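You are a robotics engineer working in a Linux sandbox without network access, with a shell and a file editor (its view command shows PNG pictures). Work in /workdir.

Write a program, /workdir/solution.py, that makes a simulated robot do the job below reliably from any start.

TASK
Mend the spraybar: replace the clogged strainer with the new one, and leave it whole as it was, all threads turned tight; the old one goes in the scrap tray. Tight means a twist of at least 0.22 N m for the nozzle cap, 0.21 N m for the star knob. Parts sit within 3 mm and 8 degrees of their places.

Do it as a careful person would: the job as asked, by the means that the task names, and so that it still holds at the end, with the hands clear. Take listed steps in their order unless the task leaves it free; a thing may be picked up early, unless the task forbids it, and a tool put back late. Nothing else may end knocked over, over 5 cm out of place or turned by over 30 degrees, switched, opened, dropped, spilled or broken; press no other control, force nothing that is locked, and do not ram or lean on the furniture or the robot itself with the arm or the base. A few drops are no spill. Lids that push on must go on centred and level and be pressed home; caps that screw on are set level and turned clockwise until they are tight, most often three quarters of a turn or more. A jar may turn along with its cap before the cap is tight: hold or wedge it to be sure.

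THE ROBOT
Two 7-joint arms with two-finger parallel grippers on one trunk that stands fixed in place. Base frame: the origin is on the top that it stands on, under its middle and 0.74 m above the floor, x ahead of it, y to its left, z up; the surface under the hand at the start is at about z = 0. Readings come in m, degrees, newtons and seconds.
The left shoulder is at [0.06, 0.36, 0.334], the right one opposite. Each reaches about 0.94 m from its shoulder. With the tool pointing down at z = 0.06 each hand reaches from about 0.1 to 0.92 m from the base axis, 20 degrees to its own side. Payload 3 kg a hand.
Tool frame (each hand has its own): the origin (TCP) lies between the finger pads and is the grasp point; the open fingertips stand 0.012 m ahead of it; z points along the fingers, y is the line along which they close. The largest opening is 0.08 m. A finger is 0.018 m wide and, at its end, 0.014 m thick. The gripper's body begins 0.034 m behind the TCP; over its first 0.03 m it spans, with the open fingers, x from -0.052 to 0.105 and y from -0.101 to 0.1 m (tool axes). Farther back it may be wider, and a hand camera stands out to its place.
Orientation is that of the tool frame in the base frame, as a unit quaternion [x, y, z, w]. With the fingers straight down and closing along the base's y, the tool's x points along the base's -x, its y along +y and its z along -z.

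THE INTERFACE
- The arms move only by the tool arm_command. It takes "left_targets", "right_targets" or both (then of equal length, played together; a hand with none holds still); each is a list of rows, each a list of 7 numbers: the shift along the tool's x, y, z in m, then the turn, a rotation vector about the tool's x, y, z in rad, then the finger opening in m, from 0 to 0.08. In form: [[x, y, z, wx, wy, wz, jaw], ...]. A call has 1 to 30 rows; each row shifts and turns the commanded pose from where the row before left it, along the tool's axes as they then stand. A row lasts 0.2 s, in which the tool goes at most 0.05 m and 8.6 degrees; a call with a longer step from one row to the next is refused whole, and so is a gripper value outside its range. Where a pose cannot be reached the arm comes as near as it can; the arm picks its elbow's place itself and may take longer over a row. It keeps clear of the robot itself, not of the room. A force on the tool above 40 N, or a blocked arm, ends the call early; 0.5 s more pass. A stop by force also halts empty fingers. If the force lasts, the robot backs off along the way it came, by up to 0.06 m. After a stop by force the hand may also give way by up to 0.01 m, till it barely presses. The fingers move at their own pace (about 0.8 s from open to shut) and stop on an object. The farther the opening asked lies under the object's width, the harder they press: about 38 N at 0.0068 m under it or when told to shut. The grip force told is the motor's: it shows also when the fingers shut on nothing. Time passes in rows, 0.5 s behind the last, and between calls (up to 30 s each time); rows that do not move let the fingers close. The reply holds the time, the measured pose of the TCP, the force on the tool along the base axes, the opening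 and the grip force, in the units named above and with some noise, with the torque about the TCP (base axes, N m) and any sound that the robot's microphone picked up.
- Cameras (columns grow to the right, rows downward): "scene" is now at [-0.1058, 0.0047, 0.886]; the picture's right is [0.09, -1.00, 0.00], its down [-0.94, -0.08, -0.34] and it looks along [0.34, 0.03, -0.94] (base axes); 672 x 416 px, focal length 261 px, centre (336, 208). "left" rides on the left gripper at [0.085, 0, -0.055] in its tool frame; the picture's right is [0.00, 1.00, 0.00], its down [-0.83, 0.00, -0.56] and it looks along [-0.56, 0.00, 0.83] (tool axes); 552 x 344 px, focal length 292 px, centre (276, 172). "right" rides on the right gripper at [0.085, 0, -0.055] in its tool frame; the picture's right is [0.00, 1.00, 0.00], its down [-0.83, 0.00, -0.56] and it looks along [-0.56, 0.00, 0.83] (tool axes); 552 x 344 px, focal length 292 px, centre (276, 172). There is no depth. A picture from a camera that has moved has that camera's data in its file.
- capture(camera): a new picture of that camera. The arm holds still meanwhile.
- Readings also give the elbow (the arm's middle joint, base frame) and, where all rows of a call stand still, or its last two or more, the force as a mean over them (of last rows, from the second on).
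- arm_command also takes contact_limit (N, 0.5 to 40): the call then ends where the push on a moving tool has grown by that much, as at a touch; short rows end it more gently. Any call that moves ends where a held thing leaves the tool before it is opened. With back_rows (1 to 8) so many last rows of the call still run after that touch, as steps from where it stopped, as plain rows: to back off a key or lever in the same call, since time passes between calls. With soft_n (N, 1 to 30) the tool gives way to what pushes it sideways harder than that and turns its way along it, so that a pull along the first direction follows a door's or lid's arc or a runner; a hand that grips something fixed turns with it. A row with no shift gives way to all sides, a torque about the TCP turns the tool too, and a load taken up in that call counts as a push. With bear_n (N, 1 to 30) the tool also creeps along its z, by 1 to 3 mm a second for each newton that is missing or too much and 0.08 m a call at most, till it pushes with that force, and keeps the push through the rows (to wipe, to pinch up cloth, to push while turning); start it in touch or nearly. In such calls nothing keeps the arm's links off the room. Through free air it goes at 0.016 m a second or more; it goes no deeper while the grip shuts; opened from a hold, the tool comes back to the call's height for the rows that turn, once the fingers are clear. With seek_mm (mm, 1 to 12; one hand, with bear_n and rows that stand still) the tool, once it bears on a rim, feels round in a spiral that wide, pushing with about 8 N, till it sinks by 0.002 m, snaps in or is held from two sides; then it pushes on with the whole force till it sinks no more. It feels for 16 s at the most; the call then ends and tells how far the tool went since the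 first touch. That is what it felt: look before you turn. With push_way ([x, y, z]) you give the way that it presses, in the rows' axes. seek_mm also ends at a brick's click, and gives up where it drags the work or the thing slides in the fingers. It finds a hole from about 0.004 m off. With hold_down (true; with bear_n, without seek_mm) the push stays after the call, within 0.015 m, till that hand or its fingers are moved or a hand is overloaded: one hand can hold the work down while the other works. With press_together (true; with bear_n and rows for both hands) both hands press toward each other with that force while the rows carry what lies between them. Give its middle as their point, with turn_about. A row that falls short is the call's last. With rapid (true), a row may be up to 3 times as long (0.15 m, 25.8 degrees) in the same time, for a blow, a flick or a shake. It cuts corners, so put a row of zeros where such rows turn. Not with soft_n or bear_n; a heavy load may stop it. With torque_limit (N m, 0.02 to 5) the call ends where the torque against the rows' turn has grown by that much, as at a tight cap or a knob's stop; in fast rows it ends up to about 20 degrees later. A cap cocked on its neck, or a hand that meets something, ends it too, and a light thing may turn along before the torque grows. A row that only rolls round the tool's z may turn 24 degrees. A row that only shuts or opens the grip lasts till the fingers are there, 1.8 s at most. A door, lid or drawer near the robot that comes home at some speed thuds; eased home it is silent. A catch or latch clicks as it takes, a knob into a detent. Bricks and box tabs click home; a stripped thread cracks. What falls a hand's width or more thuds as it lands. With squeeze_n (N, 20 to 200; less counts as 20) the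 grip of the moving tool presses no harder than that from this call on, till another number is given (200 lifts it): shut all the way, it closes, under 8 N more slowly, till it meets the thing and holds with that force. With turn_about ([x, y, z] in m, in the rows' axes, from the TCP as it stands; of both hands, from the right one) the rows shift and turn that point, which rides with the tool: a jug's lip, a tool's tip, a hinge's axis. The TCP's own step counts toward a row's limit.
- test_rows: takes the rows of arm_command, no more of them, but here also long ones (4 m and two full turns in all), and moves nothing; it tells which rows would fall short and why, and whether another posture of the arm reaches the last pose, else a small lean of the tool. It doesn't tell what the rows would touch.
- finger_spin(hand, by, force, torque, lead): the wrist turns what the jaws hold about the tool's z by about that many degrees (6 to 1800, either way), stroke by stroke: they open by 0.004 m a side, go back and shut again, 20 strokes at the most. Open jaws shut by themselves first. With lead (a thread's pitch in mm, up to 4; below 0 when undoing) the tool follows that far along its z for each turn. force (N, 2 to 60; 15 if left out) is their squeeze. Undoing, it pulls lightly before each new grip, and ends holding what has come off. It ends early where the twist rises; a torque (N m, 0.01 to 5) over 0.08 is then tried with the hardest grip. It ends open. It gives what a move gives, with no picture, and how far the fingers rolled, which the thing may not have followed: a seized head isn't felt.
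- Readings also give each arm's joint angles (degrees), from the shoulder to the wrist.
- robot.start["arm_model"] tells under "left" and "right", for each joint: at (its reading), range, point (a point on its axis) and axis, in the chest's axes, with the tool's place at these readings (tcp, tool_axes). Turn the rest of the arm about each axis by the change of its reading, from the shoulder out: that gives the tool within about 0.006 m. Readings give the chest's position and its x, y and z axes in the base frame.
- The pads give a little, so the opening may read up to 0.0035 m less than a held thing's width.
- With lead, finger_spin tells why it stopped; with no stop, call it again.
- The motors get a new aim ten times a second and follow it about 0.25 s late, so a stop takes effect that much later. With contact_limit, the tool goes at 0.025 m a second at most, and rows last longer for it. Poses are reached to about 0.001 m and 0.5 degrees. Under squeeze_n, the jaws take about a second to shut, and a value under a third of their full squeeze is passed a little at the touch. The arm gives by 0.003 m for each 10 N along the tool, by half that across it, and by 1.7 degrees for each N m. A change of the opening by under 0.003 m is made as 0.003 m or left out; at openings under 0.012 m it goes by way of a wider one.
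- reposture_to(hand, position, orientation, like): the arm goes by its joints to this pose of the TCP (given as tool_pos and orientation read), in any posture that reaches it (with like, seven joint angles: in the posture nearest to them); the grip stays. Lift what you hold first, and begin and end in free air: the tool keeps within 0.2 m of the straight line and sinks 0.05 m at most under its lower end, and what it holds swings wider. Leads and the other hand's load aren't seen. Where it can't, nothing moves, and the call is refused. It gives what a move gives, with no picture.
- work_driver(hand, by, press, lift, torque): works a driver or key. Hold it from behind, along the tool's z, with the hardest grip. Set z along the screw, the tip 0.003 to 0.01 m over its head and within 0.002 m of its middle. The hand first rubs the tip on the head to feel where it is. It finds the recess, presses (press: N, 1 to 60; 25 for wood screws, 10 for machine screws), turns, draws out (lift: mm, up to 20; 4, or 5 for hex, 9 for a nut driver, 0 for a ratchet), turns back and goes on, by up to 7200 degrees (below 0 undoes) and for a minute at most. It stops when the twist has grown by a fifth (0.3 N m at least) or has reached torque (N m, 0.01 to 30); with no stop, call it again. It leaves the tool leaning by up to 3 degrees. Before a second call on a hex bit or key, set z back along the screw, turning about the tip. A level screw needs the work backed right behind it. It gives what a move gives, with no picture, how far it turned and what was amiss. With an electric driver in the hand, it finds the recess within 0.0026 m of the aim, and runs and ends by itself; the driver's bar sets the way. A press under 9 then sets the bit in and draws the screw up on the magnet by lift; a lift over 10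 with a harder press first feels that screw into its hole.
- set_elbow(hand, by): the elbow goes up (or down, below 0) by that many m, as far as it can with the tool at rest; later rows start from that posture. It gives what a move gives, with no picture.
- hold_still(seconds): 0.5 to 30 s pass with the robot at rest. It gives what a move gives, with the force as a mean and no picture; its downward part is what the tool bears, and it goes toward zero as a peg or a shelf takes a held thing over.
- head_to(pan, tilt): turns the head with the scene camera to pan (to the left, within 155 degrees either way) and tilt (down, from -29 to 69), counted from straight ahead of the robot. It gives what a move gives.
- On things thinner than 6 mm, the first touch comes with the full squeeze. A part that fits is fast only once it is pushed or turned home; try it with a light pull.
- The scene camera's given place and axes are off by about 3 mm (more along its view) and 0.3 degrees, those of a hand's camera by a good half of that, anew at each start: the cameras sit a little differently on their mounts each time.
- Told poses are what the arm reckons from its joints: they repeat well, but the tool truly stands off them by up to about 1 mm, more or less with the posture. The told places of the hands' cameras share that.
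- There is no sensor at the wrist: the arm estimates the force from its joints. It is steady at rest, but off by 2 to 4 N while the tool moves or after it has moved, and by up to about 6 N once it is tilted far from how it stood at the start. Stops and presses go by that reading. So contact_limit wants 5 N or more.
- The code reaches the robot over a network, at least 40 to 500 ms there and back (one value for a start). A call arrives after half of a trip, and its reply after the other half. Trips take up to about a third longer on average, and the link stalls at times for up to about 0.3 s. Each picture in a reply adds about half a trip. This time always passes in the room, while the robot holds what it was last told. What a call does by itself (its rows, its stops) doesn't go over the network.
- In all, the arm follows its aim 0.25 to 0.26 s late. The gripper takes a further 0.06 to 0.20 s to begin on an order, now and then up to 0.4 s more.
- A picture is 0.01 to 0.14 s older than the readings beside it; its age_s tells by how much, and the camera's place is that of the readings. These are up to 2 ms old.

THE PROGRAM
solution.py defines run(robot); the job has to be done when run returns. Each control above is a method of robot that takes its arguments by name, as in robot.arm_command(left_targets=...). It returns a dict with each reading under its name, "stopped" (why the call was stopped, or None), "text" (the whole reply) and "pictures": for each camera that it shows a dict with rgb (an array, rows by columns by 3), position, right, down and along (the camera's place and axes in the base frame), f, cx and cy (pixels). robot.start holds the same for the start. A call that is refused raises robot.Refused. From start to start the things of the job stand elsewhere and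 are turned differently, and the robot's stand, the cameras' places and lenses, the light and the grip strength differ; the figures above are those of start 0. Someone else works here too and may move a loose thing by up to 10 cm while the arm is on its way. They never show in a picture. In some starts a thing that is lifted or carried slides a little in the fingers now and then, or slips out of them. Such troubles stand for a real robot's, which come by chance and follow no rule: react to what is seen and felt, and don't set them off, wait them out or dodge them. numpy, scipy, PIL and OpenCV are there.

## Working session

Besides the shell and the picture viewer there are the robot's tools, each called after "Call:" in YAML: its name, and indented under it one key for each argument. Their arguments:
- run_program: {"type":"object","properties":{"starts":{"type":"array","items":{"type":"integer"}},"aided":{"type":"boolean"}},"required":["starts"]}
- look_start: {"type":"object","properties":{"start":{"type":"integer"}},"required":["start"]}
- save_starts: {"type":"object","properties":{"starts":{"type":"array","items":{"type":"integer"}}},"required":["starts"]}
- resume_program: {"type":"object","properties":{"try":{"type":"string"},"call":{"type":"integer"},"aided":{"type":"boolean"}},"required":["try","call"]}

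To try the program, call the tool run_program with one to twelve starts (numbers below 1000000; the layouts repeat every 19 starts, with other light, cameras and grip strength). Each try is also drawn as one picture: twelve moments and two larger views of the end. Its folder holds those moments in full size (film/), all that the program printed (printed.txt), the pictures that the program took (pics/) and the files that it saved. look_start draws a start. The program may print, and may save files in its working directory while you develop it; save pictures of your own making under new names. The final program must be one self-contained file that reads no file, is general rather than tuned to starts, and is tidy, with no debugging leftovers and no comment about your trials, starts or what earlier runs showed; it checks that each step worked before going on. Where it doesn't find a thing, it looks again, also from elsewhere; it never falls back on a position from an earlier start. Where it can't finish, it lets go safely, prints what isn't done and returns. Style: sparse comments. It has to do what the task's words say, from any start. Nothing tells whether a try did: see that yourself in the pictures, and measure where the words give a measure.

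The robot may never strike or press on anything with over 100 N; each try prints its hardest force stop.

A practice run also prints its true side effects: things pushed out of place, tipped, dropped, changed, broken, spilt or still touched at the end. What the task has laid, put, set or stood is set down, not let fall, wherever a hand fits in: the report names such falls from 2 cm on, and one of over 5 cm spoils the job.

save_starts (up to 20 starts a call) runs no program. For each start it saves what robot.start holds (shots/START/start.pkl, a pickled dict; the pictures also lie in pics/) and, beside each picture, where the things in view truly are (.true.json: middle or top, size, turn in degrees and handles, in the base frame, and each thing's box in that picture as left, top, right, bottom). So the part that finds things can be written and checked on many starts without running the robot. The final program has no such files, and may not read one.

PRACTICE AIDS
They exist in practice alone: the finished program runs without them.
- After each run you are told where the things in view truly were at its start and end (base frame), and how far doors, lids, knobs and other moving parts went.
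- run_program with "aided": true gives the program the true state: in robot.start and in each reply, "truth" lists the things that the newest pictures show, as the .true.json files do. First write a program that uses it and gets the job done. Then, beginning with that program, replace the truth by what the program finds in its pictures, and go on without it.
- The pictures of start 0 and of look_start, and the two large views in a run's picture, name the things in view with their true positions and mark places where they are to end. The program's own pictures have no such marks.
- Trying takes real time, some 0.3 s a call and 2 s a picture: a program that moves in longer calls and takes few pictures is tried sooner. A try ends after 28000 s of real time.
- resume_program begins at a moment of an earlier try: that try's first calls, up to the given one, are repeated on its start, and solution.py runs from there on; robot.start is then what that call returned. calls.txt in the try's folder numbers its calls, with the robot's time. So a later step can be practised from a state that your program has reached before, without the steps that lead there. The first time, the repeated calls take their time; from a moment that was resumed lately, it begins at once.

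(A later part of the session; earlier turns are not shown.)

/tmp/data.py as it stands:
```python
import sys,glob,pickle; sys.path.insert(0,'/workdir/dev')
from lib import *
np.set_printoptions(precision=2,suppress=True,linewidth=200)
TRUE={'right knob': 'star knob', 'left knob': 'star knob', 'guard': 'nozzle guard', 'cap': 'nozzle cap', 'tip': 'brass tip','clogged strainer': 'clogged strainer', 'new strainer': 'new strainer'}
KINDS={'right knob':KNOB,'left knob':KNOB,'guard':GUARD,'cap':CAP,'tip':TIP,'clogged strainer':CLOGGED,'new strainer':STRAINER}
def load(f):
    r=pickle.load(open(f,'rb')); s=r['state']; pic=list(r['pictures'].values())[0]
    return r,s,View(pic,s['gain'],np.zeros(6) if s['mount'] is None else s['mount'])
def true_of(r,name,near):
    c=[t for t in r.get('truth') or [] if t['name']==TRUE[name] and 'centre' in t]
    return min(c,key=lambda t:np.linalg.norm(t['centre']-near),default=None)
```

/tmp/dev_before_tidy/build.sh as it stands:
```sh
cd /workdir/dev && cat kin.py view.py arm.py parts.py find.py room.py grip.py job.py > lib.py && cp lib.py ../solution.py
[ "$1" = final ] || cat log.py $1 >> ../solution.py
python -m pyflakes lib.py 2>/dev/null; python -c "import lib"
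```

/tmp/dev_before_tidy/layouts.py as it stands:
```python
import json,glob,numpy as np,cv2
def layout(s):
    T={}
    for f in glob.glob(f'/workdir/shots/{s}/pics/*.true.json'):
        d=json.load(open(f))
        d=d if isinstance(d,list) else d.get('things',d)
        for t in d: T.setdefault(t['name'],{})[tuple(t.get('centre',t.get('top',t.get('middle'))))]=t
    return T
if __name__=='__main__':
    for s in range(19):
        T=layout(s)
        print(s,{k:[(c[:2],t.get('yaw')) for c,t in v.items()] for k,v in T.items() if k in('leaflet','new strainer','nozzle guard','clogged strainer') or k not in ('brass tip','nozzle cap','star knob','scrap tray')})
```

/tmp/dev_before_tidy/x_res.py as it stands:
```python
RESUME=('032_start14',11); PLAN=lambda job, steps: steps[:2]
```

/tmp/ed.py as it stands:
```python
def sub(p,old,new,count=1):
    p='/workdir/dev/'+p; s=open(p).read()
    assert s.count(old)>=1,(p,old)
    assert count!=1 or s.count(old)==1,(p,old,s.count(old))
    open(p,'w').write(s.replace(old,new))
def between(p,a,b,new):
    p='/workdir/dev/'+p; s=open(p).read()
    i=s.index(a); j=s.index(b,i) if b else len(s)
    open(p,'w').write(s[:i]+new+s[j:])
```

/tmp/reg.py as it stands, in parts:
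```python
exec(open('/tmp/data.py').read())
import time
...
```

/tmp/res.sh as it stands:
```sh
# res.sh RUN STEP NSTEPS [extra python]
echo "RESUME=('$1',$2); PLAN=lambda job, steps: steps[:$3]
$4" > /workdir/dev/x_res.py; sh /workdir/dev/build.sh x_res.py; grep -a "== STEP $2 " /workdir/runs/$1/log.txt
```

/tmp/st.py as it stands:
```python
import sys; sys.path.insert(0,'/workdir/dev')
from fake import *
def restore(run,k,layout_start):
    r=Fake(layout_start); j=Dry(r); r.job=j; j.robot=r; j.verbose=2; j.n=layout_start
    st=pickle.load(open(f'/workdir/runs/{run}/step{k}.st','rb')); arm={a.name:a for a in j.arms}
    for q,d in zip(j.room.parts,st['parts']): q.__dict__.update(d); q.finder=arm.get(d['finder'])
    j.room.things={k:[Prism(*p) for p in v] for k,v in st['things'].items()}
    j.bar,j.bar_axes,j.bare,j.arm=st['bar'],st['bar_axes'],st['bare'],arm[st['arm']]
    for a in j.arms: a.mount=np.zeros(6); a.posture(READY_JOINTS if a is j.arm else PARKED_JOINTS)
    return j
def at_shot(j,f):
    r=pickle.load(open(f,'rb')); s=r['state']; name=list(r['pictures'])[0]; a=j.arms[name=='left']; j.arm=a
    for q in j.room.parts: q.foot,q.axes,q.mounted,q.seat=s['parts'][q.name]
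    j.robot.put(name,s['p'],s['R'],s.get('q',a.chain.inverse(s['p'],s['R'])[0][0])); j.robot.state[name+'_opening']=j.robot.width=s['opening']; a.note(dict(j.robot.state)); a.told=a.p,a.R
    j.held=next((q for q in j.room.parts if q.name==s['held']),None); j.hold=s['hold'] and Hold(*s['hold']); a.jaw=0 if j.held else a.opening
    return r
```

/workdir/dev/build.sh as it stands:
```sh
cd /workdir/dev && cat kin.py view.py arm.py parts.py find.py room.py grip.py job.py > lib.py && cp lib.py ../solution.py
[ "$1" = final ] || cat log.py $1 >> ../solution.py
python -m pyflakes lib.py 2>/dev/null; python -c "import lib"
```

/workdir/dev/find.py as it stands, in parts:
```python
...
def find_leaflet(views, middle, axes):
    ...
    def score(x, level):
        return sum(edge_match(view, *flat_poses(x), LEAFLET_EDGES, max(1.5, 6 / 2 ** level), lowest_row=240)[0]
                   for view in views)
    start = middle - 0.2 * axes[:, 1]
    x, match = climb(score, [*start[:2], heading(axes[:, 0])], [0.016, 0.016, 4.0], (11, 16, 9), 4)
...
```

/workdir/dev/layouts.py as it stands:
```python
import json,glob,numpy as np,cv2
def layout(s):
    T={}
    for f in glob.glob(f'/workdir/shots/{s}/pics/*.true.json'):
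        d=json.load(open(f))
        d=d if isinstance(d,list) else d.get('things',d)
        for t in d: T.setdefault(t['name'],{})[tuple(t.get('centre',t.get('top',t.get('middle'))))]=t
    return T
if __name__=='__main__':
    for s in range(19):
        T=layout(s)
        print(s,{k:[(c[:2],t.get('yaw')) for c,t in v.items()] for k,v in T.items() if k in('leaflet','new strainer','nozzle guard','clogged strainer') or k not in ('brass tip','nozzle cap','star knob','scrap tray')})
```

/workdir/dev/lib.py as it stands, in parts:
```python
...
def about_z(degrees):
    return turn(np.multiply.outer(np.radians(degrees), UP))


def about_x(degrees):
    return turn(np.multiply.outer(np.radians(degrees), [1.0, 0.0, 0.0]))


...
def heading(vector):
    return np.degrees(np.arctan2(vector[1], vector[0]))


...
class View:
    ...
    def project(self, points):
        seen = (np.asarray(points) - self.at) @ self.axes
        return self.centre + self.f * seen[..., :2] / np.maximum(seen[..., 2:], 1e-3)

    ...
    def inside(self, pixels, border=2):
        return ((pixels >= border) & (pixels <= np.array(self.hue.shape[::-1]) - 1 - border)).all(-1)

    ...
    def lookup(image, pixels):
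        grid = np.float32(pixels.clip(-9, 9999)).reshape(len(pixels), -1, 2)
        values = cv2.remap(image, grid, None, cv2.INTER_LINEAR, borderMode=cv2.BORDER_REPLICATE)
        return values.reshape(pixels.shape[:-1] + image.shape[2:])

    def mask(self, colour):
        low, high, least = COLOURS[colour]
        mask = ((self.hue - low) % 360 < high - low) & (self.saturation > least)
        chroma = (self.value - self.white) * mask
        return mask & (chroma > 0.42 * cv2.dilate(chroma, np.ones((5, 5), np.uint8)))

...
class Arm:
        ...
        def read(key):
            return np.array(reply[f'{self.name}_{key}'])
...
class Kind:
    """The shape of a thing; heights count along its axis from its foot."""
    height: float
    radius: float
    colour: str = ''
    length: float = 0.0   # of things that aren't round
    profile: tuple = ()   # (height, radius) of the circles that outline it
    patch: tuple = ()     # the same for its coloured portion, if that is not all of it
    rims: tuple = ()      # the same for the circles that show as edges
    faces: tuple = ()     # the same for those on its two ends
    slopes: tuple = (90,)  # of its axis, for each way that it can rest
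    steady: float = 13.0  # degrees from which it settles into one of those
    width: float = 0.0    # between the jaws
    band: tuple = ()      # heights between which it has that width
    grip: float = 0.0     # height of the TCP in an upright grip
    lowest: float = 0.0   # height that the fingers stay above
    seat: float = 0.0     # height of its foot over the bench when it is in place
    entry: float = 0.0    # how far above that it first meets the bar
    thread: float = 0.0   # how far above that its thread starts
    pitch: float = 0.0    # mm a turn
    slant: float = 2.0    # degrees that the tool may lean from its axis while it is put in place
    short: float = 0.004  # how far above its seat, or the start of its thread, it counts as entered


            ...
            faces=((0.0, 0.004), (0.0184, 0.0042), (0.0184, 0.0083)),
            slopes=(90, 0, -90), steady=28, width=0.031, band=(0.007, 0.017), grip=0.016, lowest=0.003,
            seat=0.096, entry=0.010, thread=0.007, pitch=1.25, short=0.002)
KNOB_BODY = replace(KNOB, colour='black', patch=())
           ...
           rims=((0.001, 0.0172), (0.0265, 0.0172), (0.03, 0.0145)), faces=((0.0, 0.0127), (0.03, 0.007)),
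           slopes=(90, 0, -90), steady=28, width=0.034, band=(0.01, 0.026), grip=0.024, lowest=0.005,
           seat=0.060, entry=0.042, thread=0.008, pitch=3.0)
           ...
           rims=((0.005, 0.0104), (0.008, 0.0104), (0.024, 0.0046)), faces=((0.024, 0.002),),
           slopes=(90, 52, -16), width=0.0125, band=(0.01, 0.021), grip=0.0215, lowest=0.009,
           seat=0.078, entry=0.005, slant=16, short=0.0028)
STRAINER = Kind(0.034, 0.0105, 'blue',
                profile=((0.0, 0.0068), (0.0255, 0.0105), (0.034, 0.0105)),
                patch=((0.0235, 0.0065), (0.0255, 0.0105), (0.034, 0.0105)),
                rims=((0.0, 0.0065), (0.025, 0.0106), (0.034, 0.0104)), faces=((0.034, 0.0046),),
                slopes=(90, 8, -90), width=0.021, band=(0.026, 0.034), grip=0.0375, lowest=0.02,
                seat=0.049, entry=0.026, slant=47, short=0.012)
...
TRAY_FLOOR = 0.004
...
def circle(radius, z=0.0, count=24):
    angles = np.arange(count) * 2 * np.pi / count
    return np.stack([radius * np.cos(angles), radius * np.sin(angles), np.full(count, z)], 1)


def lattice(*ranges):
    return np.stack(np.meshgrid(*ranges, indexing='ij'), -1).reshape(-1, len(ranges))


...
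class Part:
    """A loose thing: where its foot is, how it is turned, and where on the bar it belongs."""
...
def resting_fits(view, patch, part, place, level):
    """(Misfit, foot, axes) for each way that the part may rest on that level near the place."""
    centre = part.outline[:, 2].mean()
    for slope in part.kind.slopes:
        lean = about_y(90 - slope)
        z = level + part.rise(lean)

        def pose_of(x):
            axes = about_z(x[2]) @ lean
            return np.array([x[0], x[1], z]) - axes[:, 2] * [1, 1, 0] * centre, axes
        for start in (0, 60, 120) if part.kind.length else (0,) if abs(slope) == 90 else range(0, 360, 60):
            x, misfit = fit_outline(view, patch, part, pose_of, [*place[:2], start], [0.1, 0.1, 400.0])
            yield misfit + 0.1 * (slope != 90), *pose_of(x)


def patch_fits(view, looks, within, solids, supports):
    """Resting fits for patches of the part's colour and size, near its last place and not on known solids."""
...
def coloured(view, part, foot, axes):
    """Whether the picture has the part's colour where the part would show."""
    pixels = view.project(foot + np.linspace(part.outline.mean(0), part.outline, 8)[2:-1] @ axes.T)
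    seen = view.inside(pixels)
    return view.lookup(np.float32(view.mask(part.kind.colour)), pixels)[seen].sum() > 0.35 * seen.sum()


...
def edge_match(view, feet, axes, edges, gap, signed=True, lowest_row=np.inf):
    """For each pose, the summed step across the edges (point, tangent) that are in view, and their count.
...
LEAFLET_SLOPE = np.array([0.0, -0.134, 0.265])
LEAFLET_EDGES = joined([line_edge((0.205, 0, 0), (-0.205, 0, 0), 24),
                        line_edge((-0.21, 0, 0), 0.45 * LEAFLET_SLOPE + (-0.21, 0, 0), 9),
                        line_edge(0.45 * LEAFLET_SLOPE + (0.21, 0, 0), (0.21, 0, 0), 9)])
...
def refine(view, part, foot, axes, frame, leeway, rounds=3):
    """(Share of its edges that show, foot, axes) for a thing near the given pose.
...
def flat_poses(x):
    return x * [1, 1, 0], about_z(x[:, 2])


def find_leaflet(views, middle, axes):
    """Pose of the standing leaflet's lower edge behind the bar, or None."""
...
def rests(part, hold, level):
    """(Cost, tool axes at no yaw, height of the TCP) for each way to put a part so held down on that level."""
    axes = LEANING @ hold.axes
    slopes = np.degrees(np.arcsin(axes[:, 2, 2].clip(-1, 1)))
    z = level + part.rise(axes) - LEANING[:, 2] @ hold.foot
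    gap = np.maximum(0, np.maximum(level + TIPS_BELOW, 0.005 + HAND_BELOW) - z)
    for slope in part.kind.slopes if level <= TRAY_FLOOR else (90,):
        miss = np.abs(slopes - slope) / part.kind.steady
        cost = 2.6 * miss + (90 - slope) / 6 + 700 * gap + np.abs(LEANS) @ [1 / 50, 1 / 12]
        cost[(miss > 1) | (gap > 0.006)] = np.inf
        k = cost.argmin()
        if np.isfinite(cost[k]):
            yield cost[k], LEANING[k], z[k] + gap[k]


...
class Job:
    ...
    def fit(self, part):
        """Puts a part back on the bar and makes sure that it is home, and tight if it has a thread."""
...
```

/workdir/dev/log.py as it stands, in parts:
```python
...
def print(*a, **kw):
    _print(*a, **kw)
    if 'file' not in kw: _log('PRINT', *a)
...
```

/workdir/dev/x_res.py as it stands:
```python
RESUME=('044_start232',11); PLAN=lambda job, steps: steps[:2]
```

View /tmp/a.png

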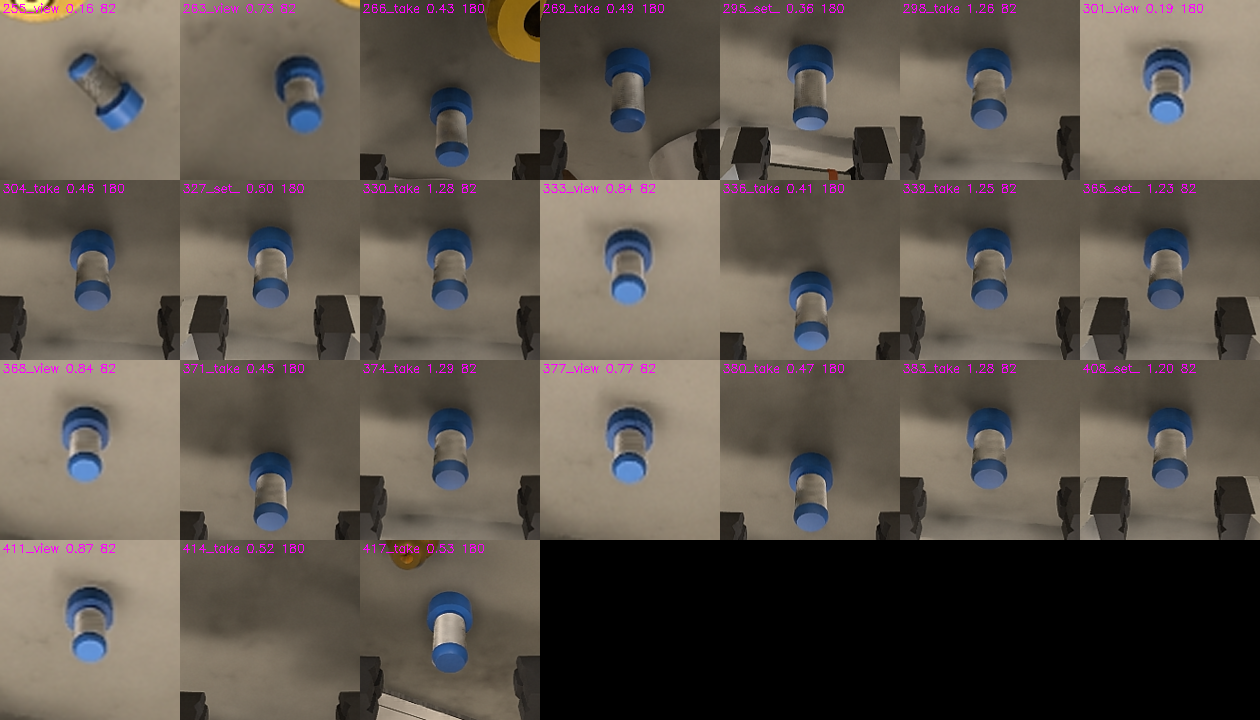

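```bash
cd /workdir; export OMP_NUM_THREADS=1; cat > /tmp/k6.py <<'E'
exec(open('/tmp/data.py').read())
for n in (263,298,301,330,333,339,368,377,304):
    f=glob.glob('/workdir/runs/047_start238/s%d*.pkl'%n)[0]
    r,s,v=load(f); q=s['parts']['new strainer']
    part=Part('new strainer',STRAINER,q[0]); part.axes=q[1]
    out=[]
    for m,foot,axes in sorted(patch_fits(v,part,0.15,[],[]),key=lambda f:f[0]):
        pixels=v.project(foot+np.linspace(part.outline.mean(0),part.outline,8)[2:-1]@axes.T)
        c=v.lookup(np.float32(v.mask('blue')),pixels)
        e=refine(v,part,foot,axes,np.eye(3),[0.001,0.001,0.001,0],2)[0]
        key='%.2f L%.0f col %.2f edge %.2f'%(m,np.degrees(np.arccos(axes[2,2])),c.mean(),e)
        if key not in out: out.append(key)
    print(n,' | '.join(out[:4]))
E
python /tmp/k6.py; cat /tmp/reg.py | head -40
```

```text
263 0.60 L82 col 0.29 edge 0.68 | 0.61 L180 col 0.30 edge 0.84 | 0.67 L82 col 0.73 edge 0.45 | 0.67 L82 col 0.30 edge 0.69
298 0.53 L180 col 0.34 edge 0.52 | 0.94 L82 col 0.84 edge 0.23 | 1.13 L82 col 0.35 edge 0.35 | 1.14 L82 col 0.35 edge 0.31
301 0.65 Lnan col 0.34 edge 0.79 | 0.65 L82 col 0.32 edge 0.65 | 0.70 L82 col 0.80 edge 0.43 | 1.73 L0 col 0.61 edge 0.60
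330 0.50 L180 col 0.34 edge 0.50 | 0.96 L82 col 0.84 edge 0.24 | 1.14 L82 col 0.35 edge 0.34 | 1.15 L82 col 0.36 edge 0.31
333 0.60 L180 col 0.31 edge 0.79 | 0.61 L82 col 0.30 edge 0.66 | 0.75 L82 col 0.73 edge 0.43 | 1.65 L0 col 0.59 edge 0.57
339 0.52 L180 col 0.35 edge 0.50 | 0.95 L82 col 0.85 edge 0.25 | 1.20 L82 col 0.36 edge 0.35 | 1.20 L82 col 0.36 edge 0.34
368 0.75 Lnan col 0.34 edge 0.81 | 0.75 L82 col 0.78 edge 0.43 | 0.75 L82 col 0.78 edge 0.42 | 0.77 L82 col 0.32 edge 0.64
377 0.66 L180 col 0.34 edge 0.80 | 0.67 L82 col 0.32 edge 0.63 | 0.68 L82 col 0.80 edge 0.42 | 1.75 Lnan col 0.60 edge 0.56
304 0.51 L180 col 0.35 edge 0.54 | 0.96 L82 col 0.85 edge 0.23 | 1.24 L82 col 0.40 edge 0.29 | 1.24 L82 col 0.36 edge 0.35
exec(open('/tmp/data.py').read())
import time
rows={}
for f in sorted(glob.glob('runs/02[456]_start*/s*_take.pkl')+glob.glob('runs/02[456]_start*/s*_set_down.pkl')):
    r,s,v=load(f)
    if not r.get('truth'): continue
    c=[(np.linalg.norm((q[0]-s['p'])[:2]),n) for n,q in s['parts'].items() if q[0] is not None and not q[2] and n in KINDS and n!='guard']
    if not c or min(c)[0]>0.04: continue
    n=min(c)[1]; P=Part(n,KINDS[n]); P.foot,P.axes=s['parts'][n][:2]
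    t=true_of(r,n,P.middle)
    mf,ft,ax=find_resting(v,P,0.1,[],[])
    if t is None or np.linalg.norm(t['centre']-P.middle)>0.1:
        if mf<1.2: print('ghost',f,n,mf)
        continue
    if mf>=1.2: print('miss',f,n,round(mf,2),t['centre'],t['tilt']); continue
    e=(np.array(t['centre'])-ft-ax[:,2]*P.kind.height/2)*1e3; lean=np.degrees(np.arccos(ax[2,2].clip(-1,1)))
    if abs(lean-t['tilt'])>15 or np.linalg.norm(e)>3.5: print('wrong',f,n,round(mf,2),e,round(lean),t['tilt'])
    else: rows.setdefault(n,[]).append((mf,np.hypot(*e[:2])))
for n,q in rows.items(): print(n,len(q),np.percentile(q,[50,90,100],axis=0).T.ravel())/tmp/k6.py:11: RuntimeWarning: invalid value encountered in arccos
  key='%.2f L%.0f col %.2f edge %.2f'%(m,np.degrees(np.arccos(axes[2,2])),c.mean(),e)
```

```bash
cd /workdir; export OMP_NUM_THREADS=1; cat > /tmp/e1.py <<'E'
exec(open('/tmp/ed.py').read())
sub('find.py','''    return view.lookup(np.float32(view.mask(part.kind.colour)), pixels)[seen].sum() > 0.35 * seen.sum()
''','''    share = 0.35 if axes[2, 2] > -0.9 else 0.25
    return view.lookup(np.float32(view.mask(part.kind.colour)), pixels)[seen].sum() > share * seen.sum()
''')
sub('parts.py','''    slopes: tuple = (90,)  # of its axis, for each way that it can rest
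    steady: float = 13.0  # degrees from which it settles into one of those
''','''    rests: tuple = ((90, 13),)  # for each way to rest: its axis's slope, and from how far off it settles there
''')
sub('parts.py','''            slopes=(90, 0, -90), steady=28, width=0.031, band=(0.007, 0.017), grip=0.016, lowest=0.003,
''','''            rests=((90, 28), (0, 28), (-90, 28)), width=0.031, band=(0.007, 0.017), grip=0.016, lowest=0.003,
''')
sub('parts.py','''slopes=(90, 0, -90), steady=28, width=0.034''','''rests=((90, 28), (0, 28), (-90, 28)), width=0.034''')
sub('parts.py','''slopes=(90, 52, -16), width''','''rests=((90, 13), (52, 13), (-16, 13)), width''')
sub('parts.py','''slopes=(90, 8, -90), width''','''rests=((90, 13), (8, 40), (-90, 20)), width''')
sub('find.py','''    for slope in part.kind.slopes:''','''    for slope, _ in part.kind.rests:''')
sub('grip.py','''    for slope in part.kind.slopes if level <= TRAY_FLOOR else (90,):
        miss = np.abs(slopes - slope) / part.kind.steady
''','''    for slope, leeway in part.kind.rests[:None if level <= TRAY_FLOOR else 1]:
        miss = np.abs(slopes - slope) / leeway
''')
E
python /tmp/e1.py; sh dev/build.sh; grep -n "slopes\|steady" dev/lib.py dev/fake.py dev/log.py
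cat > /tmp/k7.py <<'E'
exec(open('/tmp/data.py').read())
import os,re
from PIL import Image
def survey_views(run):
    fs=sorted(glob.glob(run+'/s*_survey.pkl')); rs=[load(f) for f in fs]
    return [r[2] for r in rs],[t for r in rs for t in r[0].get('truth') or [] if t['name']=='leaflet']
if __name__=='__main__':
    views,t=survey_views('/workdir/runs/047_start235'); print(t[0])
    count,middle,yaw=max(map(find_bar,views),key=lambda f:f[0])
    foot,axes=find_leaflet(views,middle,about_z(yaw)); print(foot,heading(axes[:,0]))
    ims=[]
    for v in views:
        im=np.uint8(255*v.rgb.clip(0,1)).copy()
        for px in v.project(foot+LEAFLET_EDGES[0]@axes.T): cv2.circle(im,tuple(map(int,px)),2,(255,0,255),-1)
        ims.append(im)
    Image.fromarray(np.vstack([np.hstack(ims[:2]),np.hstack(ims[2:4])])).save('/tmp/a.png')
E
python /tmp/k7.py
```

```text
dev/lib.py:1012:    slopes = np.degrees(np.arcsin(axes[:, 2, 2].clip(-1, 1)))
dev/lib.py:1016:        miss = np.abs(slopes - slope) / leeway
dev/fake.py:69:            sl=np.degrees(np.arcsin(min(1,part.axes[2,2]))); sl=min(part.kind.slopes,key=lambda x:abs(x-sl))Traceback (most recent call last):
  File "/tmp/k7.py", line 8, in <module>
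    views,t=survey_views('/workdir/runs/047_start235'); print(t[0])
                                                              ~^^^
IndexError: list index out of range
```

View /tmp/a.png

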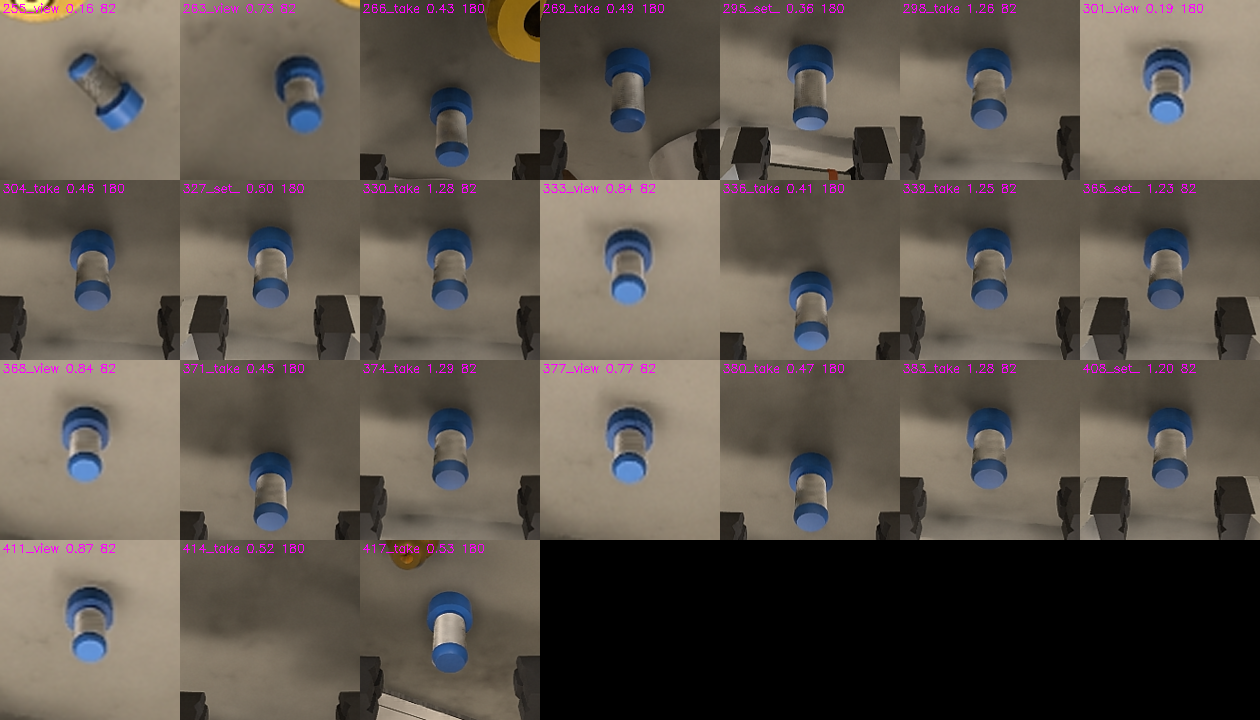

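```bash
cd /workdir; export OMP_NUM_THREADS=1; sed -i 's/sl=min(part.kind.slopes,key/sl=min([x for x,_ in part.kind.rests],key/' dev/fake.py; sed -i "s/; print(t\[0\])//" /tmp/k7.py; python /tmp/k7.py; python - <<'E'
import json,glob
for n in range(19):
    try:
        t=[t for f in glob.glob(f'/workdir/shots/{n}/pics/*.true.json') for t in (lambda d:d if isinstance(d,list) else d.get('things',[]))(json.load(open(f))) if t['name']=='leaflet']
        print(n,{k:v for k,v in t[0].items() if k in('centre','middle','turn','yaw')} if t else None)
    except Exception as e: print(n,e)
E
```

```text
[0.31 0.06 0.  ] 90.61316855897331
0 {'centre': [0.454, 0.014, 0.133], 'yaw': -78.0}
1 {'centre': [0.523, 0.137, 0.133], 'yaw': -101.0}
2 {'centre': [0.529, -0.025, 0.133], 'yaw': -96.0}
3 {'centre': [0.503, -0.023, 0.133], 'yaw': -90.0}
4 {'centre': [0.635, 0.126, 0.133], 'yaw': -71.0}
5 {'centre': [0.454, 0.132, 0.133], 'yaw': -99.0}
6 {'centre': [0.502, 0.078, 0.133], 'yaw': -85.0}
7 {'centre': [0.583, 0.174, 0.133], 'yaw': -102.0}
8 {'centre': [0.591, 0.129, 0.133], 'yaw': -77.0}
9 {'centre': [0.566, 0.099, 0.133], 'yaw': -107.0}
10 {'centre': [0.573, 0.162, 0.133], 'yaw': -107.0}
11 {'centre': [0.439, 0.115, 0.133], 'yaw': -100.0}
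12 {'centre': [0.487, -0.018, 0.133], 'yaw': -75.0}
13 {'centre': [0.612, 0.174, 0.133], 'yaw': -74.0}
14 {'centre': [0.525, 0.039, 0.133], 'yaw': -102.0}
15 {'centre': [0.662, 0.131, 0.133], 'yaw': -81.0}
16 {'centre': [0.501, -0.066, 0.133], 'yaw': -75.0}
17 {'centre': [0.544, -0.046, 0.133], 'yaw': -80.0}
18 {'centre': [0.457, 0.281, 0.133], 'yaw': -78.0}
```

View /tmp/a.png

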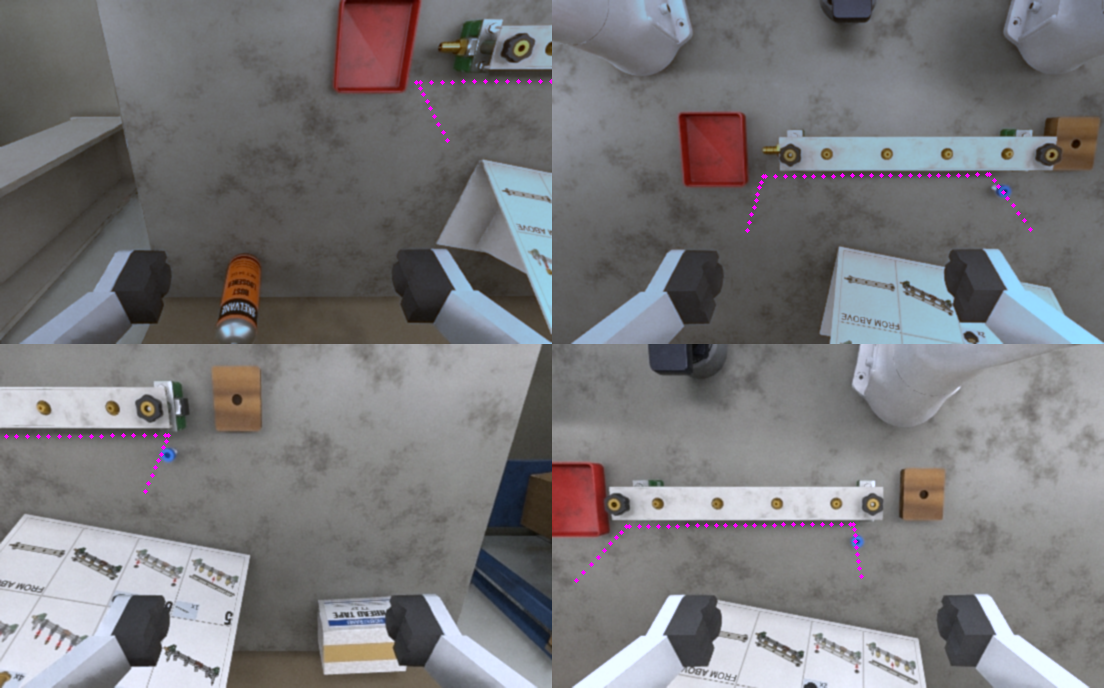

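```bash
cd /workdir; export OMP_NUM_THREADS=1; cat > /tmp/k8.py <<'E'
exec(open('/tmp/k7.py').read().split("if __name__")[0])
L={0:(0.454,0.014,-78),1:(0.523,0.137,-101),2:(0.529,-0.025,-96),3:(0.503,-0.023,-90),4:(0.635,0.126,-71),5:(0.454,0.132,-99),6:(0.502,0.078,-85),7:(0.583,0.174,-102),8:(0.591,0.129,-77),9:(0.566,0.099,-107),10:(0.573,0.162,-107),11:(0.439,0.115,-100),12:(0.487,-0.018,-75),13:(0.612,0.174,-74),14:(0.525,0.039,-102),15:(0.662,0.131,-81),16:(0.501,-0.066,-75),17:(0.544,-0.046,-80),18:(0.457,0.281,-78)}
def scores(views,x,gaps):
    return sum(edge_match(v,*flat_poses(x),LEAFLET_EDGES,g,lowest_row=240)[0] for v in views for g in gaps)/len(gaps)
seen=set()
for run in sorted(glob.glob('/workdir/runs/0[34]*_start*')):
    n=int(run.split('start')[1])
    if n in seen or len(glob.glob(run+'/s*_survey.pkl'))<4: continue
    seen.add(n); views,_=survey_views(run)
    count,middle,yaw=max(map(find_bar,views),key=lambda f:f[0]); axes=about_z(yaw)
    cx,cy,a=L[n%19]; A=about_z(a+180); true=np.array([cx,cy,0])+0.067*A[:,1]
    start=middle-0.2*axes[:,1]
    grid=np.r_[start[:2],yaw]+lattice(np.arange(-11,12),np.arange(-16,17),np.arange(-9,10))*[0.016,0.016,4.0]
    off=np.abs((grid*[1,1,0]-true)@A[:,1])+0.2*np.abs(np.radians(grid[:,2]-a-180))
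    out=[]
    for gaps in ((6,),(6,14),(6,12,20)):
        s=scores(views,grid,gaps); out.append('%5.1f/%5.1f'%(s[off<0.035].max(),s[off>=0.035].max()))
    res=find_leaflet(views,middle,axes)
    print(n,n%19,*out,'behind %.2f'%((middle-true)@axes[:,1]),'err',res and ((res[0]-true)@A)[:2],flush=True)
E
python /tmp/k8.py
```

```text
1 1  88.4/ 88.2  86.9/ 88.9  84.6/ 83.9 behind 0.15 err [-0.    0.03]
12 12  80.7/ 92.5  83.4/ 92.7  81.2/ 91.4 behind 0.21 err [-0.    0.03]
14 14  95.5/ 88.4  89.2/ 91.3  83.7/ 89.4 behind 0.25 err [-0.    0.03]
17 17  76.1/ 69.3  73.0/ 71.1  68.6/ 69.4 behind 0.17 err [-0.    0.02]
3 3 104.5/ 97.2 101.3/ 96.4  96.0/ 91.8 behind 0.23 err [0.01 0.03]
7 7  81.9/ 82.8  79.9/ 76.3  78.0/ 74.7 behind 0.26 err [-0.17  0.18]
200 10  77.6/ 78.3  75.4/ 73.1  72.4/ 73.2 behind 0.25 err [-0.2   0.14]
201 11 115.6/ 66.2 105.2/ 76.9  93.0/ 77.4 behind 0.11 err [-0.    0.03]
202 12  81.4/ 99.0  85.7/ 99.0  84.6/ 98.1 behind 0.22 err [0.   0.03]
203 13  76.7/ 68.2  71.2/ 69.2  70.5/ 69.5 behind 0.24 err [0.   0.03]
204 14  92.5/ 92.6  88.0/ 92.9  83.4/ 89.9 behind 0.25 err [-0.    0.03]
205 15  78.8/ 72.8  75.4/ 69.8  73.5/ 70.2 behind 0.29 err [0.   0.03]
206 16  81.0/ 80.2  77.1/ 75.3  74.1/ 75.2 behind 0.18 err [0.   0.03]
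207 17  74.9/ 67.2  70.3/ 68.8  66.3/ 67.6 behind 0.17 err [0.   0.03]
208 18 111.3/ 87.5 102.5/ 92.9  95.4/ 87.9 behind 0.13 err [-0.    0.03]
209 0 108.3/ 83.9 103.0/ 90.8  97.6/ 93.1 behind 0.18 err [0.   0.03]
210 1  84.7/ 90.7  86.5/ 89.9  82.0/ 87.0 behind 0.15 err [-0.    0.03]
211 2  83.3/ 74.5  78.8/ 79.6  76.4/ 80.7 behind 0.16 err [0.   0.03]
4 4  69.4/ 72.7  66.4/ 70.0  64.9/ 68.9 behind 0.27 err [0.   0.03]
9 9  82.4/ 79.8  81.3/ 78.8  78.5/ 75.7 behind 0.24 err [0.   0.02]
212 3 104.1/ 92.4  99.8/ 91.6  95.9/ 92.6 behind 0.22 err [-0.    0.03]
213 4  73.9/ 77.7  70.2/ 75.6  69.2/ 73.6 behind 0.26 err [0.   0.03]
214 5 112.1/105.1 108.9/103.8 101.5/ 98.3 behind 0.18 err [-0.    0.03]
215 6 105.0/ 70.4  96.0/ 79.5  88.5/ 83.2 behind 0.13 err [0.   0.03]
216 7  82.9/ 74.4  80.7/ 75.8  79.6/ 74.7 behind 0.26 err [-0.    0.03]
217 8  81.7/ 81.6  77.6/ 78.3  75.7/ 77.1 behind 0.22 err [0.   0.03]
218 9  81.5/ 81.2  79.5/ 78.8  74.4/ 76.1 behind 0.24 err [-0.    0.03]
219 10  72.7/ 75.4  71.9/ 74.7  70.2/ 72.4 behind 0.25 err [0.   0.03]
220 11 113.9/ 69.5 102.3/ 77.4  88.6/ 78.4 behind 0.11 err [-0.    0.03]
221 12  83.6/ 89.8  85.6/ 91.2  83.8/ 90.7 behind 0.21 err [-0.    0.03]
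222 13  75.8/ 68.6  72.7/ 68.5  72.0/ 68.9 behind 0.24 err [0.   0.03]
223 14  88.4/ 90.0  85.9/ 90.6  85.4/ 89.6 behind 0.25 err [0.   0.03]
224 15  79.7/ 74.8  76.7/ 71.5  73.5/ 69.3 behind 0.29 err [0.   0.03]
225 16  83.7/ 80.5  78.3/ 76.0  74.7/ 76.5 behind 0.18 err [-0.    0.03]
226 17  74.9/ 68.3  71.5/ 70.6  67.1/ 69.6 behind 0.17 err [0.   0.03]
227 18 110.7/ 86.0 104.1/ 92.7  98.6/ 89.5 behind 0.13 err [0.   0.03]
228 0 111.4/ 87.8 103.2/ 93.2  97.0/ 95.7 behind 0.18 err [0.   0.03]
229 1  88.9/ 88.6  87.6/ 88.2  84.7/ 85.1 behind 0.15 err [0.   0.03]
230 2  82.5/ 82.0  78.8/ 84.9  75.3/ 84.2 behind 0.15 err [0.   0.03]
231 3 102.0/ 96.1  97.9/ 95.7  97.1/ 91.6 behind 0.22 err [-0.    0.03]
232 4  68.7/ 73.2  67.4/ 70.9  66.5/ 71.4 behind 0.26 err [-0.    0.02]
233 5 113.0/108.1 107.7/103.9 103.0/100.6 behind 0.18 err [0.   0.03]
234 6 103.6/102.2  93.5/ 94.0  88.4/ 86.7 behind 0.13 err [0.   0.03]
235 7  80.1/ 83.6  78.5/ 72.4  76.2/ 72.7 behind 0.26 err [-0.17  0.18]
236 8  82.8/ 80.1  75.6/ 76.9  74.8/ 76.4 behind 0.22 err [0.   0.03]
237 9  81.3/ 78.3  79.3/ 78.9  76.2/ 76.4 behind 0.24 err [-0.    0.03]
238 10  73.1/ 79.6  73.6/ 77.6  72.2/ 74.6 behind 0.25 err [-0.    0.03]
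239 11 116.6/ 71.1 107.3/ 81.7  93.5/ 85.7 behind 0.11 err [0.   0.03]
240 12  71.6/ 96.6  75.9/ 90.7  72.7/ 90.5 behind 0.21 err [-0.    0.03]
241 13  76.8/ 68.7  72.9/ 69.2  71.2/ 70.2 behind 0.24 err [0.   0.03]
242 14  88.5/ 84.6  87.1/ 87.7  86.7/ 88.0 behind 0.25 err [-0.    0.03]
243 15  81.0/ 69.3  77.2/ 71.4  75.4/ 71.7 behind 0.29 err [0.   0.03]
244 16  81.9/ 81.4  79.7/ 77.6  76.1/ 76.2 behind 0.18 err [0.   0.03]
245 17  73.7/ 68.3  70.3/ 70.5  64.7/ 70.0 behind 0.17 err [0.   0.03]
```

```bash
cd /workdir; export OMP_NUM_THREADS=1; cat > /tmp/k9.py <<'E'
exec(open('/tmp/k8.py').read().split("seen=set()")[0])
INNER=np.array([[x,0,0]+s*LEAFLET_SLOPE for x in np.linspace(-0.19,0.19,9) for s in (0.05,0.15,0.3)])
OUTER=INNER*[1,0,0]+[0,0.02,0]
def bright(views,x):
    feet,axes=flat_poses(x); tot=cnt=0
    for v in views:
        pi,po=(v.project(feet[:,None]+P@axes.transpose(0,2,1)) for P in (INNER,OUTER))
        a,b=v.lookup(v.white,pi),v.lookup(v.white,po)
        seen=v.inside(pi)&v.inside(po)&((pi[...,1]<240)|(np.abs(pi[...,0]-v.centre[0])<70))
        tot=tot+(np.tanh((a-b)/(a+b+0.05)/0.1)*seen).sum(1)
    return tot
seen=set(); res=[]
for run in sorted(glob.glob('/workdir/runs/0[34]*_start*')):
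    n=int(run.split('start')[1])
    if n in seen or len(glob.glob(run+'/s*_survey.pkl'))<4: continue
    seen.add(n); views,_=survey_views(run)
    count,middle,yaw=max(map(find_bar,views),key=lambda f:f[0]); axes=about_z(yaw)
    cx,cy,a=L[n%19]; A=about_z(a+180); true=np.array([cx,cy,0])+0.095*A[:,1]
    start=middle-0.2*axes[:,1]
    grid=np.r_[start[:2],yaw]+lattice(np.arange(-11,12),np.arange(-16,17),np.arange(-9,10))*[0.016,0.016,4.0]
    off=np.abs((grid*[1,1,0]-true)@A[:,1])+0.2*np.abs(np.radians(grid[:,2]-a-180))+np.maximum(0,np.abs((grid*[1,1,0]-true)@A[:,0])-0.1)
    s6,s14,s20=(scores(views,grid,(g,)) for g in (6,14,22)); b=bright(views,grid)
    res.append([(s[off<0.045].max(),s[off>=0.045].max()) for s in (s6,(s6+s14)/2,(s6+s20)/2,s6+b,s6+b/2)])
res=np.array(res); r=res[...,0]/res[...,1]
print(np.sort(r,0)[:6].T); print(res[...,0].min(0),res[...,1].max(0))
E
python /tmp/k9.py
```

```text
[[0.96 0.99 0.99 1.03 1.07 1.1 ]
 [1.24 1.33 1.37 1.37 1.38 1.38]
 [1.26 1.26 1.27 1.27 1.28 1.28]
 [0.97 0.99 1.   1.01 1.04 1.08]
 [1.04 1.08 1.1  1.11 1.15 1.2 ]]
[ 72.66  69.96  63.38 108.31  93.58] [ 83.59  74.75  70.63 156.   116.63]
```

```bash
cd /workdir; export OMP_NUM_THREADS=1; cat > /tmp/e1.py <<'E'
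exec(open('/tmp/ed.py').read())
sub('find.py','''        return sum(edge_match(view, *flat_poses(x), LEAFLET_EDGES, max(1.5, 6 / 2 ** level), lowest_row=240)[0]
                   for view in views)
''','''        gaps = [max(1.5, 6 / 2 ** level)] if level else [6, 14]  # the wide one tells a sheet from a shadow's line
        return sum(edge_match(view, *flat_poses(x), LEAFLET_EDGES, gap, lowest_row=240)[0]
                   for view in views for gap in gaps)
''')
E
python /tmp/e1.py; sh dev/build.sh; cat > /tmp/k10.py <<'E'
exec(open('/tmp/k8.py').read().split("seen=set()")[0])
seen=set(); E=[]
for run in sorted(glob.glob('/workdir/runs/0[234]*_start*')):
    n=int(run.split('start')[1])
    if n in seen or len(glob.glob(run+'/s*_survey.pkl'))<4: continue
    seen.add(n); views,_=survey_views(run)
    count,middle,yaw=max(map(find_bar,views),key=lambda f:f[0]); axes=about_z(yaw)
    cx,cy,a=L[n%19]; A=about_z(a+180); true=np.array([cx,cy,0])+0.095*A[:,1]
    res=find_leaflet(views,middle,axes); E.append([*((res[0]-true)@A)[:2]*1e3,heading(res[1][:,0])-a-180,count])
E=np.array(E); print(len(E),E.min(0),E.max(0))
E
python /tmp/k10.py; cat dev/fake.py
```

```text
70 [-3.8  -4.43 -1.84  4.24] [5.85 5.31 2.12 5.63]
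"""Kinematic dry run of the planner on the true layouts."""
import sys,pickle,time; sys.path.insert(0,'/workdir/dev')
from lib import *
import lib
from layouts import layout
np.set_printoptions(precision=3,suppress=True,linewidth=200)
EXTRA={9:(.317,.233),13:(.35,.382),18:(.153,.489)}
LY=0
class Fake:
    class Refused(Exception): pass
    def __init__(s,n):
        s.start=pickle.load(open(f'/workdir/shots/{n}/start.pkl','rb')); s.state=dict(s.start); s.state['text']=''; s.state['stopped']=None
        s.ch={k:Chain(s.start,k) for k in('left','right')}; s.trace=[]; s.rows=s.fails=0; s.gaps=[]
    def put(s,h,p,R,q):
        s.state[h+'_tool_pos']=p; s.state[h+'_orientation']=Rotation.from_matrix(R).as_quat(); s.state[h+'_joint angles']=q
    def arm_command(s,**kw):
        h='left' if 'left_targets' in kw else 'right'; rows=kw[h+'_targets']
        p=np.array(s.state[h+'_tool_pos']); R=Rotation.from_quat(s.state[h+'_orientation']).as_matrix(); P=[];RR=[]
        for r in rows:
            assert np.linalg.norm(r[:3])<=.05 and np.linalg.norm(r[3:6])<=np.radians(8.6)
            p=p+R@r[:3]; R=R@turn(r[3:6]); P.append(p); RR.append(R); s.trace.append((h,p,s.job.held and s.job.held.name)); s.rows+=1
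        q=[np.array(s.state[h+'_joint angles'])]
        for a,b in zip(P,RR):
            x,ok=s.ch[h].inverse(a,b,q[-1],margin=1)
            if not ok[0]: s.fails+=1; x,ok=s.ch[h].inverse(a,b,margin=1)
            q.append(x[0])
        c=s.ch[h]; joints,axes=c.forward(np.array(q))[2:]; forearm=np.linspace(joints[:,3],joints[:,5],8)
        links=np.concatenate([forearm,[joints[:,5]+k*axes[:,5] for k in (-.015,.015)]]); plate=forearm[-4:]-c.side*FOREARM_PLATE[:,None,None]*axes[:,5]
        pr=s.job.room.prisms(None,ROBOT); s.gaps.append([distance(x,pr,.2).min() for x in (links,plate)])
        s.put(h,p,R,q[-1]); jaw=rows[-1][6]
        s.state[h+'_opening']=jaw if jaw>0 else s.width; s.state['text']=''
        return dict(s.state)
    def test_rows(s,**kw): return dict(text='ok')
    def reposture_to(s,hand,position,orientation,like):
        s.put(hand,np.array(position),Rotation.from_quat(orientation).as_matrix(),np.array(like)); return dict(s.state)
    def finger_spin(s,hand,by,**kw):
        r=dict(s.state); r['fingers rolled']=1080; r['text']='come off torque asked'; s.width=.032
        if by>0: s.state[hand+'_tool_pos']=r[hand+'_tool_pos']=np.array(r[hand+'_tool_pos'])-[0,0,.007]
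        if by<0:
            r[hand+'_opening']=.032; r[hand+'_finger_force']=28; s.state[hand+'_tool_pos']=r[hand+'_tool_pos']=np.array(r[hand+'_tool_pos'])+[0,0,.009]
        return r
def pose(arm): return '%s %s y%.0f t%.0f r%.0f q%s'%(arm.name[0],arm.p.round(3),heading([arm.R[1,1],-arm.R[0,1]]),np.degrees(np.arcsin(arm.R[2,0])),np.degrees(np.arcsin(arm.R[2,1])),arm.q.round().astype(int))
class Dry(Job):
    verbose=True
    def survey(s):
        T=s.T; b=np.array(list(T['nozzle guard'])[0])*[1,1,0]; s.set_bar(b,about_z(90)); [k.assign(b+[0,x,0],s.bar_axes) for k,x in zip(s.knobs,STUDS)]
        s.arm=s.arms[1]; s.arm.posture(READY_JOINTS); s.arms[0].posture(PARKED_JOINTS)
        L=list(T['leaflet'].values())[0]; A=about_z(L['yaw']+180); s.room.add_leaflet(np.array(L['centre'])*[1,1,0]+.0965*A[:,1],A)
        s.tray.foot=b+[0,-.335,0]; s.block.foot=b+[-.01,.29,0]
        for t in T.get('strainer block',{}).values(): s.block.foot=np.array(t['centre'])*[1,1,0]; s.block.axes=about_z(t['yaw']+90)
        c=s.strainer or (list(T['new strainer'])[0] if 'new strainer' in T else EXTRA.get(s.n,(b[0]-.07,b[1]+.2)))
        s.new.foot=np.array([c[0],c[1],0])
        if s.n==11 and not s.strainer: s.new.axes=about_z(LY)@about_y(82); s.new.foot=np.array(c)-.017*s.new.axes[:,2]
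        s.bare=np.ones(BENCH.shape[:2],bool)
    def spot(s,*a,**k): return True
    def look_at_hold(s,*a): return False
    def spot_on_seat(s,part,view): part.foot=part.seat; return True
    def calibrate(s,knob): s.arm.mount=np.zeros(6)
    def find_clogged(s): s.view_of(s.bar+[0,0,.05],.3); return .045
    def hover(s,part,*a):
        s.robot.width=part.kind.width; return super().hover(part,*a)
    def grasped(s,part,*a):
        if s.verbose and (s.verbose>1 or part in(s.new,)): print('   take',part.name,pose(s.arm))
        super().grasped(part,*a)
    def let_go(s):
        if s.verbose and (s.verbose>1 or s.held in(s.new,)): print('   put ',s.held.name,pose(s.arm))
        part=s.held; super().let_go()
        if not part.kind.length:
            sl=np.degrees(np.arcsin(min(1,part.axes[2,2]))); sl=min([x for x,_ in part.kind.rests],key=lambda x:abs(x-sl))
            if sl!=90 or part.axes[2,2]<.9999: part.axes=about_z(heading(part.axes[:,2]))@about_y(90-sl)
    def lower(s,*a): return max(0,super().lower(*a))
Arm.look=lambda s:True
lib.find_level=lambda v,p,f,m=0:(f,0)
def dry(n,verbose=1,strainer=None):
    r=Fake(n); j=Dry(r); r.job=j; j.robot=r; j.T=layout(24 if n==5 else n); j.n=n; j.verbose=verbose; j.strainer=strainer; t=time.time()
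    print('layout',n)
    try:
        for name,f in j.steps(): f()
    except Trouble as e: print('   TROUBLE',e)
    z={}
    for h,p,w in r.trace:
        if w: z[w]=max(z.get(w,0),p[2])
    print('   rows',r.rows,'cpu %.0f'%(time.time()-t),'ikfails',r.fails,'gaps',np.min(r.gaps,0),'top',{k[:5]:round(float(v),2) for k,v in z.items()})
    return r,j
if __name__=='__main__':
    for n in sys.argv[2:]: dry(int(n),int(sys.argv[1]))
```

```bash
cd /workdir; export OMP_NUM_THREADS=1; cat > /tmp/k11.py <<'E'
exec(open('/tmp/st.py').read())
for xy in ((.36,.22),(.127,.22),(.19,.24)):
    j=restore('047_start238',7,10); j.new.foot=np.array([*xy,.034]); j.new.axes=about_x(180); t=time.time()
    try: j.fit(j.new)
    except Trouble as e: print('TROUBLE',e)
    print(xy,'%.0f s'%(time.time()-t))
E
python /tmp/k11.py
```

```text
   take new strainer l [0.362 0.221 0.016] y-165 t-15 r-0 q[  51   20  -22  154   46   25 -179]
   put  new strainer l [0.435 0.443 0.011] y75 t52 r0 q[ 27  55 -53 126  71  94  -4]
   take new strainer l [0.431 0.427 0.027] y-105 t45 r-0 q[ 78  54 -59 159 -18  -1 -59]
   put  new strainer l [0.266 0.145 0.078] y180 t-37 r0 q[  27    9    9  154   25   52 -165]
(0.36, 0.22) 4 s
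   take new strainer r [0.128 0.218 0.016] y105 t-15 r-0 q[ 68  38  13 126 -11   4 -18]
   put  new strainer r [ 0.343 -0.365  0.011] y15 t52 r-0 q[ 24  31 -17 139   1  63 -11]
   take new strainer l [ 0.328 -0.369  0.026] y15 t-21 r-0 q[ 75  68  -3  57 -22  57 102]
   put  new strainer l [ 0.323 -0.357  0.028] y45 t61 r0 q[31 75 44 75 30 39 66]
   take new strainer l [ 0.318 -0.362  0.031] y-135 t15 r0 q[ 59  77  34  43 -48  77 -47]
   put  new strainer l [0.262 0.144 0.08 ] y-45 t15 r-0 q[ -1   0  49 165   2  30   0]
(0.127, 0.22) 9 s
   take new strainer r [0.165 0.237 0.014] y150 t0 r-0 q[ 63  42  16 111 -22  30 -55]
   put  new strainer r [ 0.4   -0.4    0.019] y90 t58 r0 q[ 29  28 -13 147 -67  54  -9]
   take new strainer r [ 0.4   -0.414  0.034] y-90 t45 r0 q[  0  23 -23 147  64  58  10]
   put  new strainer r [0.266 0.145 0.078] y180 t-37 r0 q[  20   42   42  114    5   53 -126]
(0.19, 0.24) 7 s
```

```bash
cd /workdir; sed -n '293,297p' runs/047_start238/calls.txt; sh /tmp/res.sh 047_start238 7 1 "
def PLAN(job, steps):
    job.new.foot = np.array([.36, .22, 0.]); job.arm = job.arms[0]; job.search(job.new); return steps[:1]"
```

```text
293 897.2 s arm_command
294 898.8 s arm_command
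295 899.1 s capture
296 899.7 s test_rows
297 901.6 s arm_command
[238  800] == STEP 7 fit the new strainer
```

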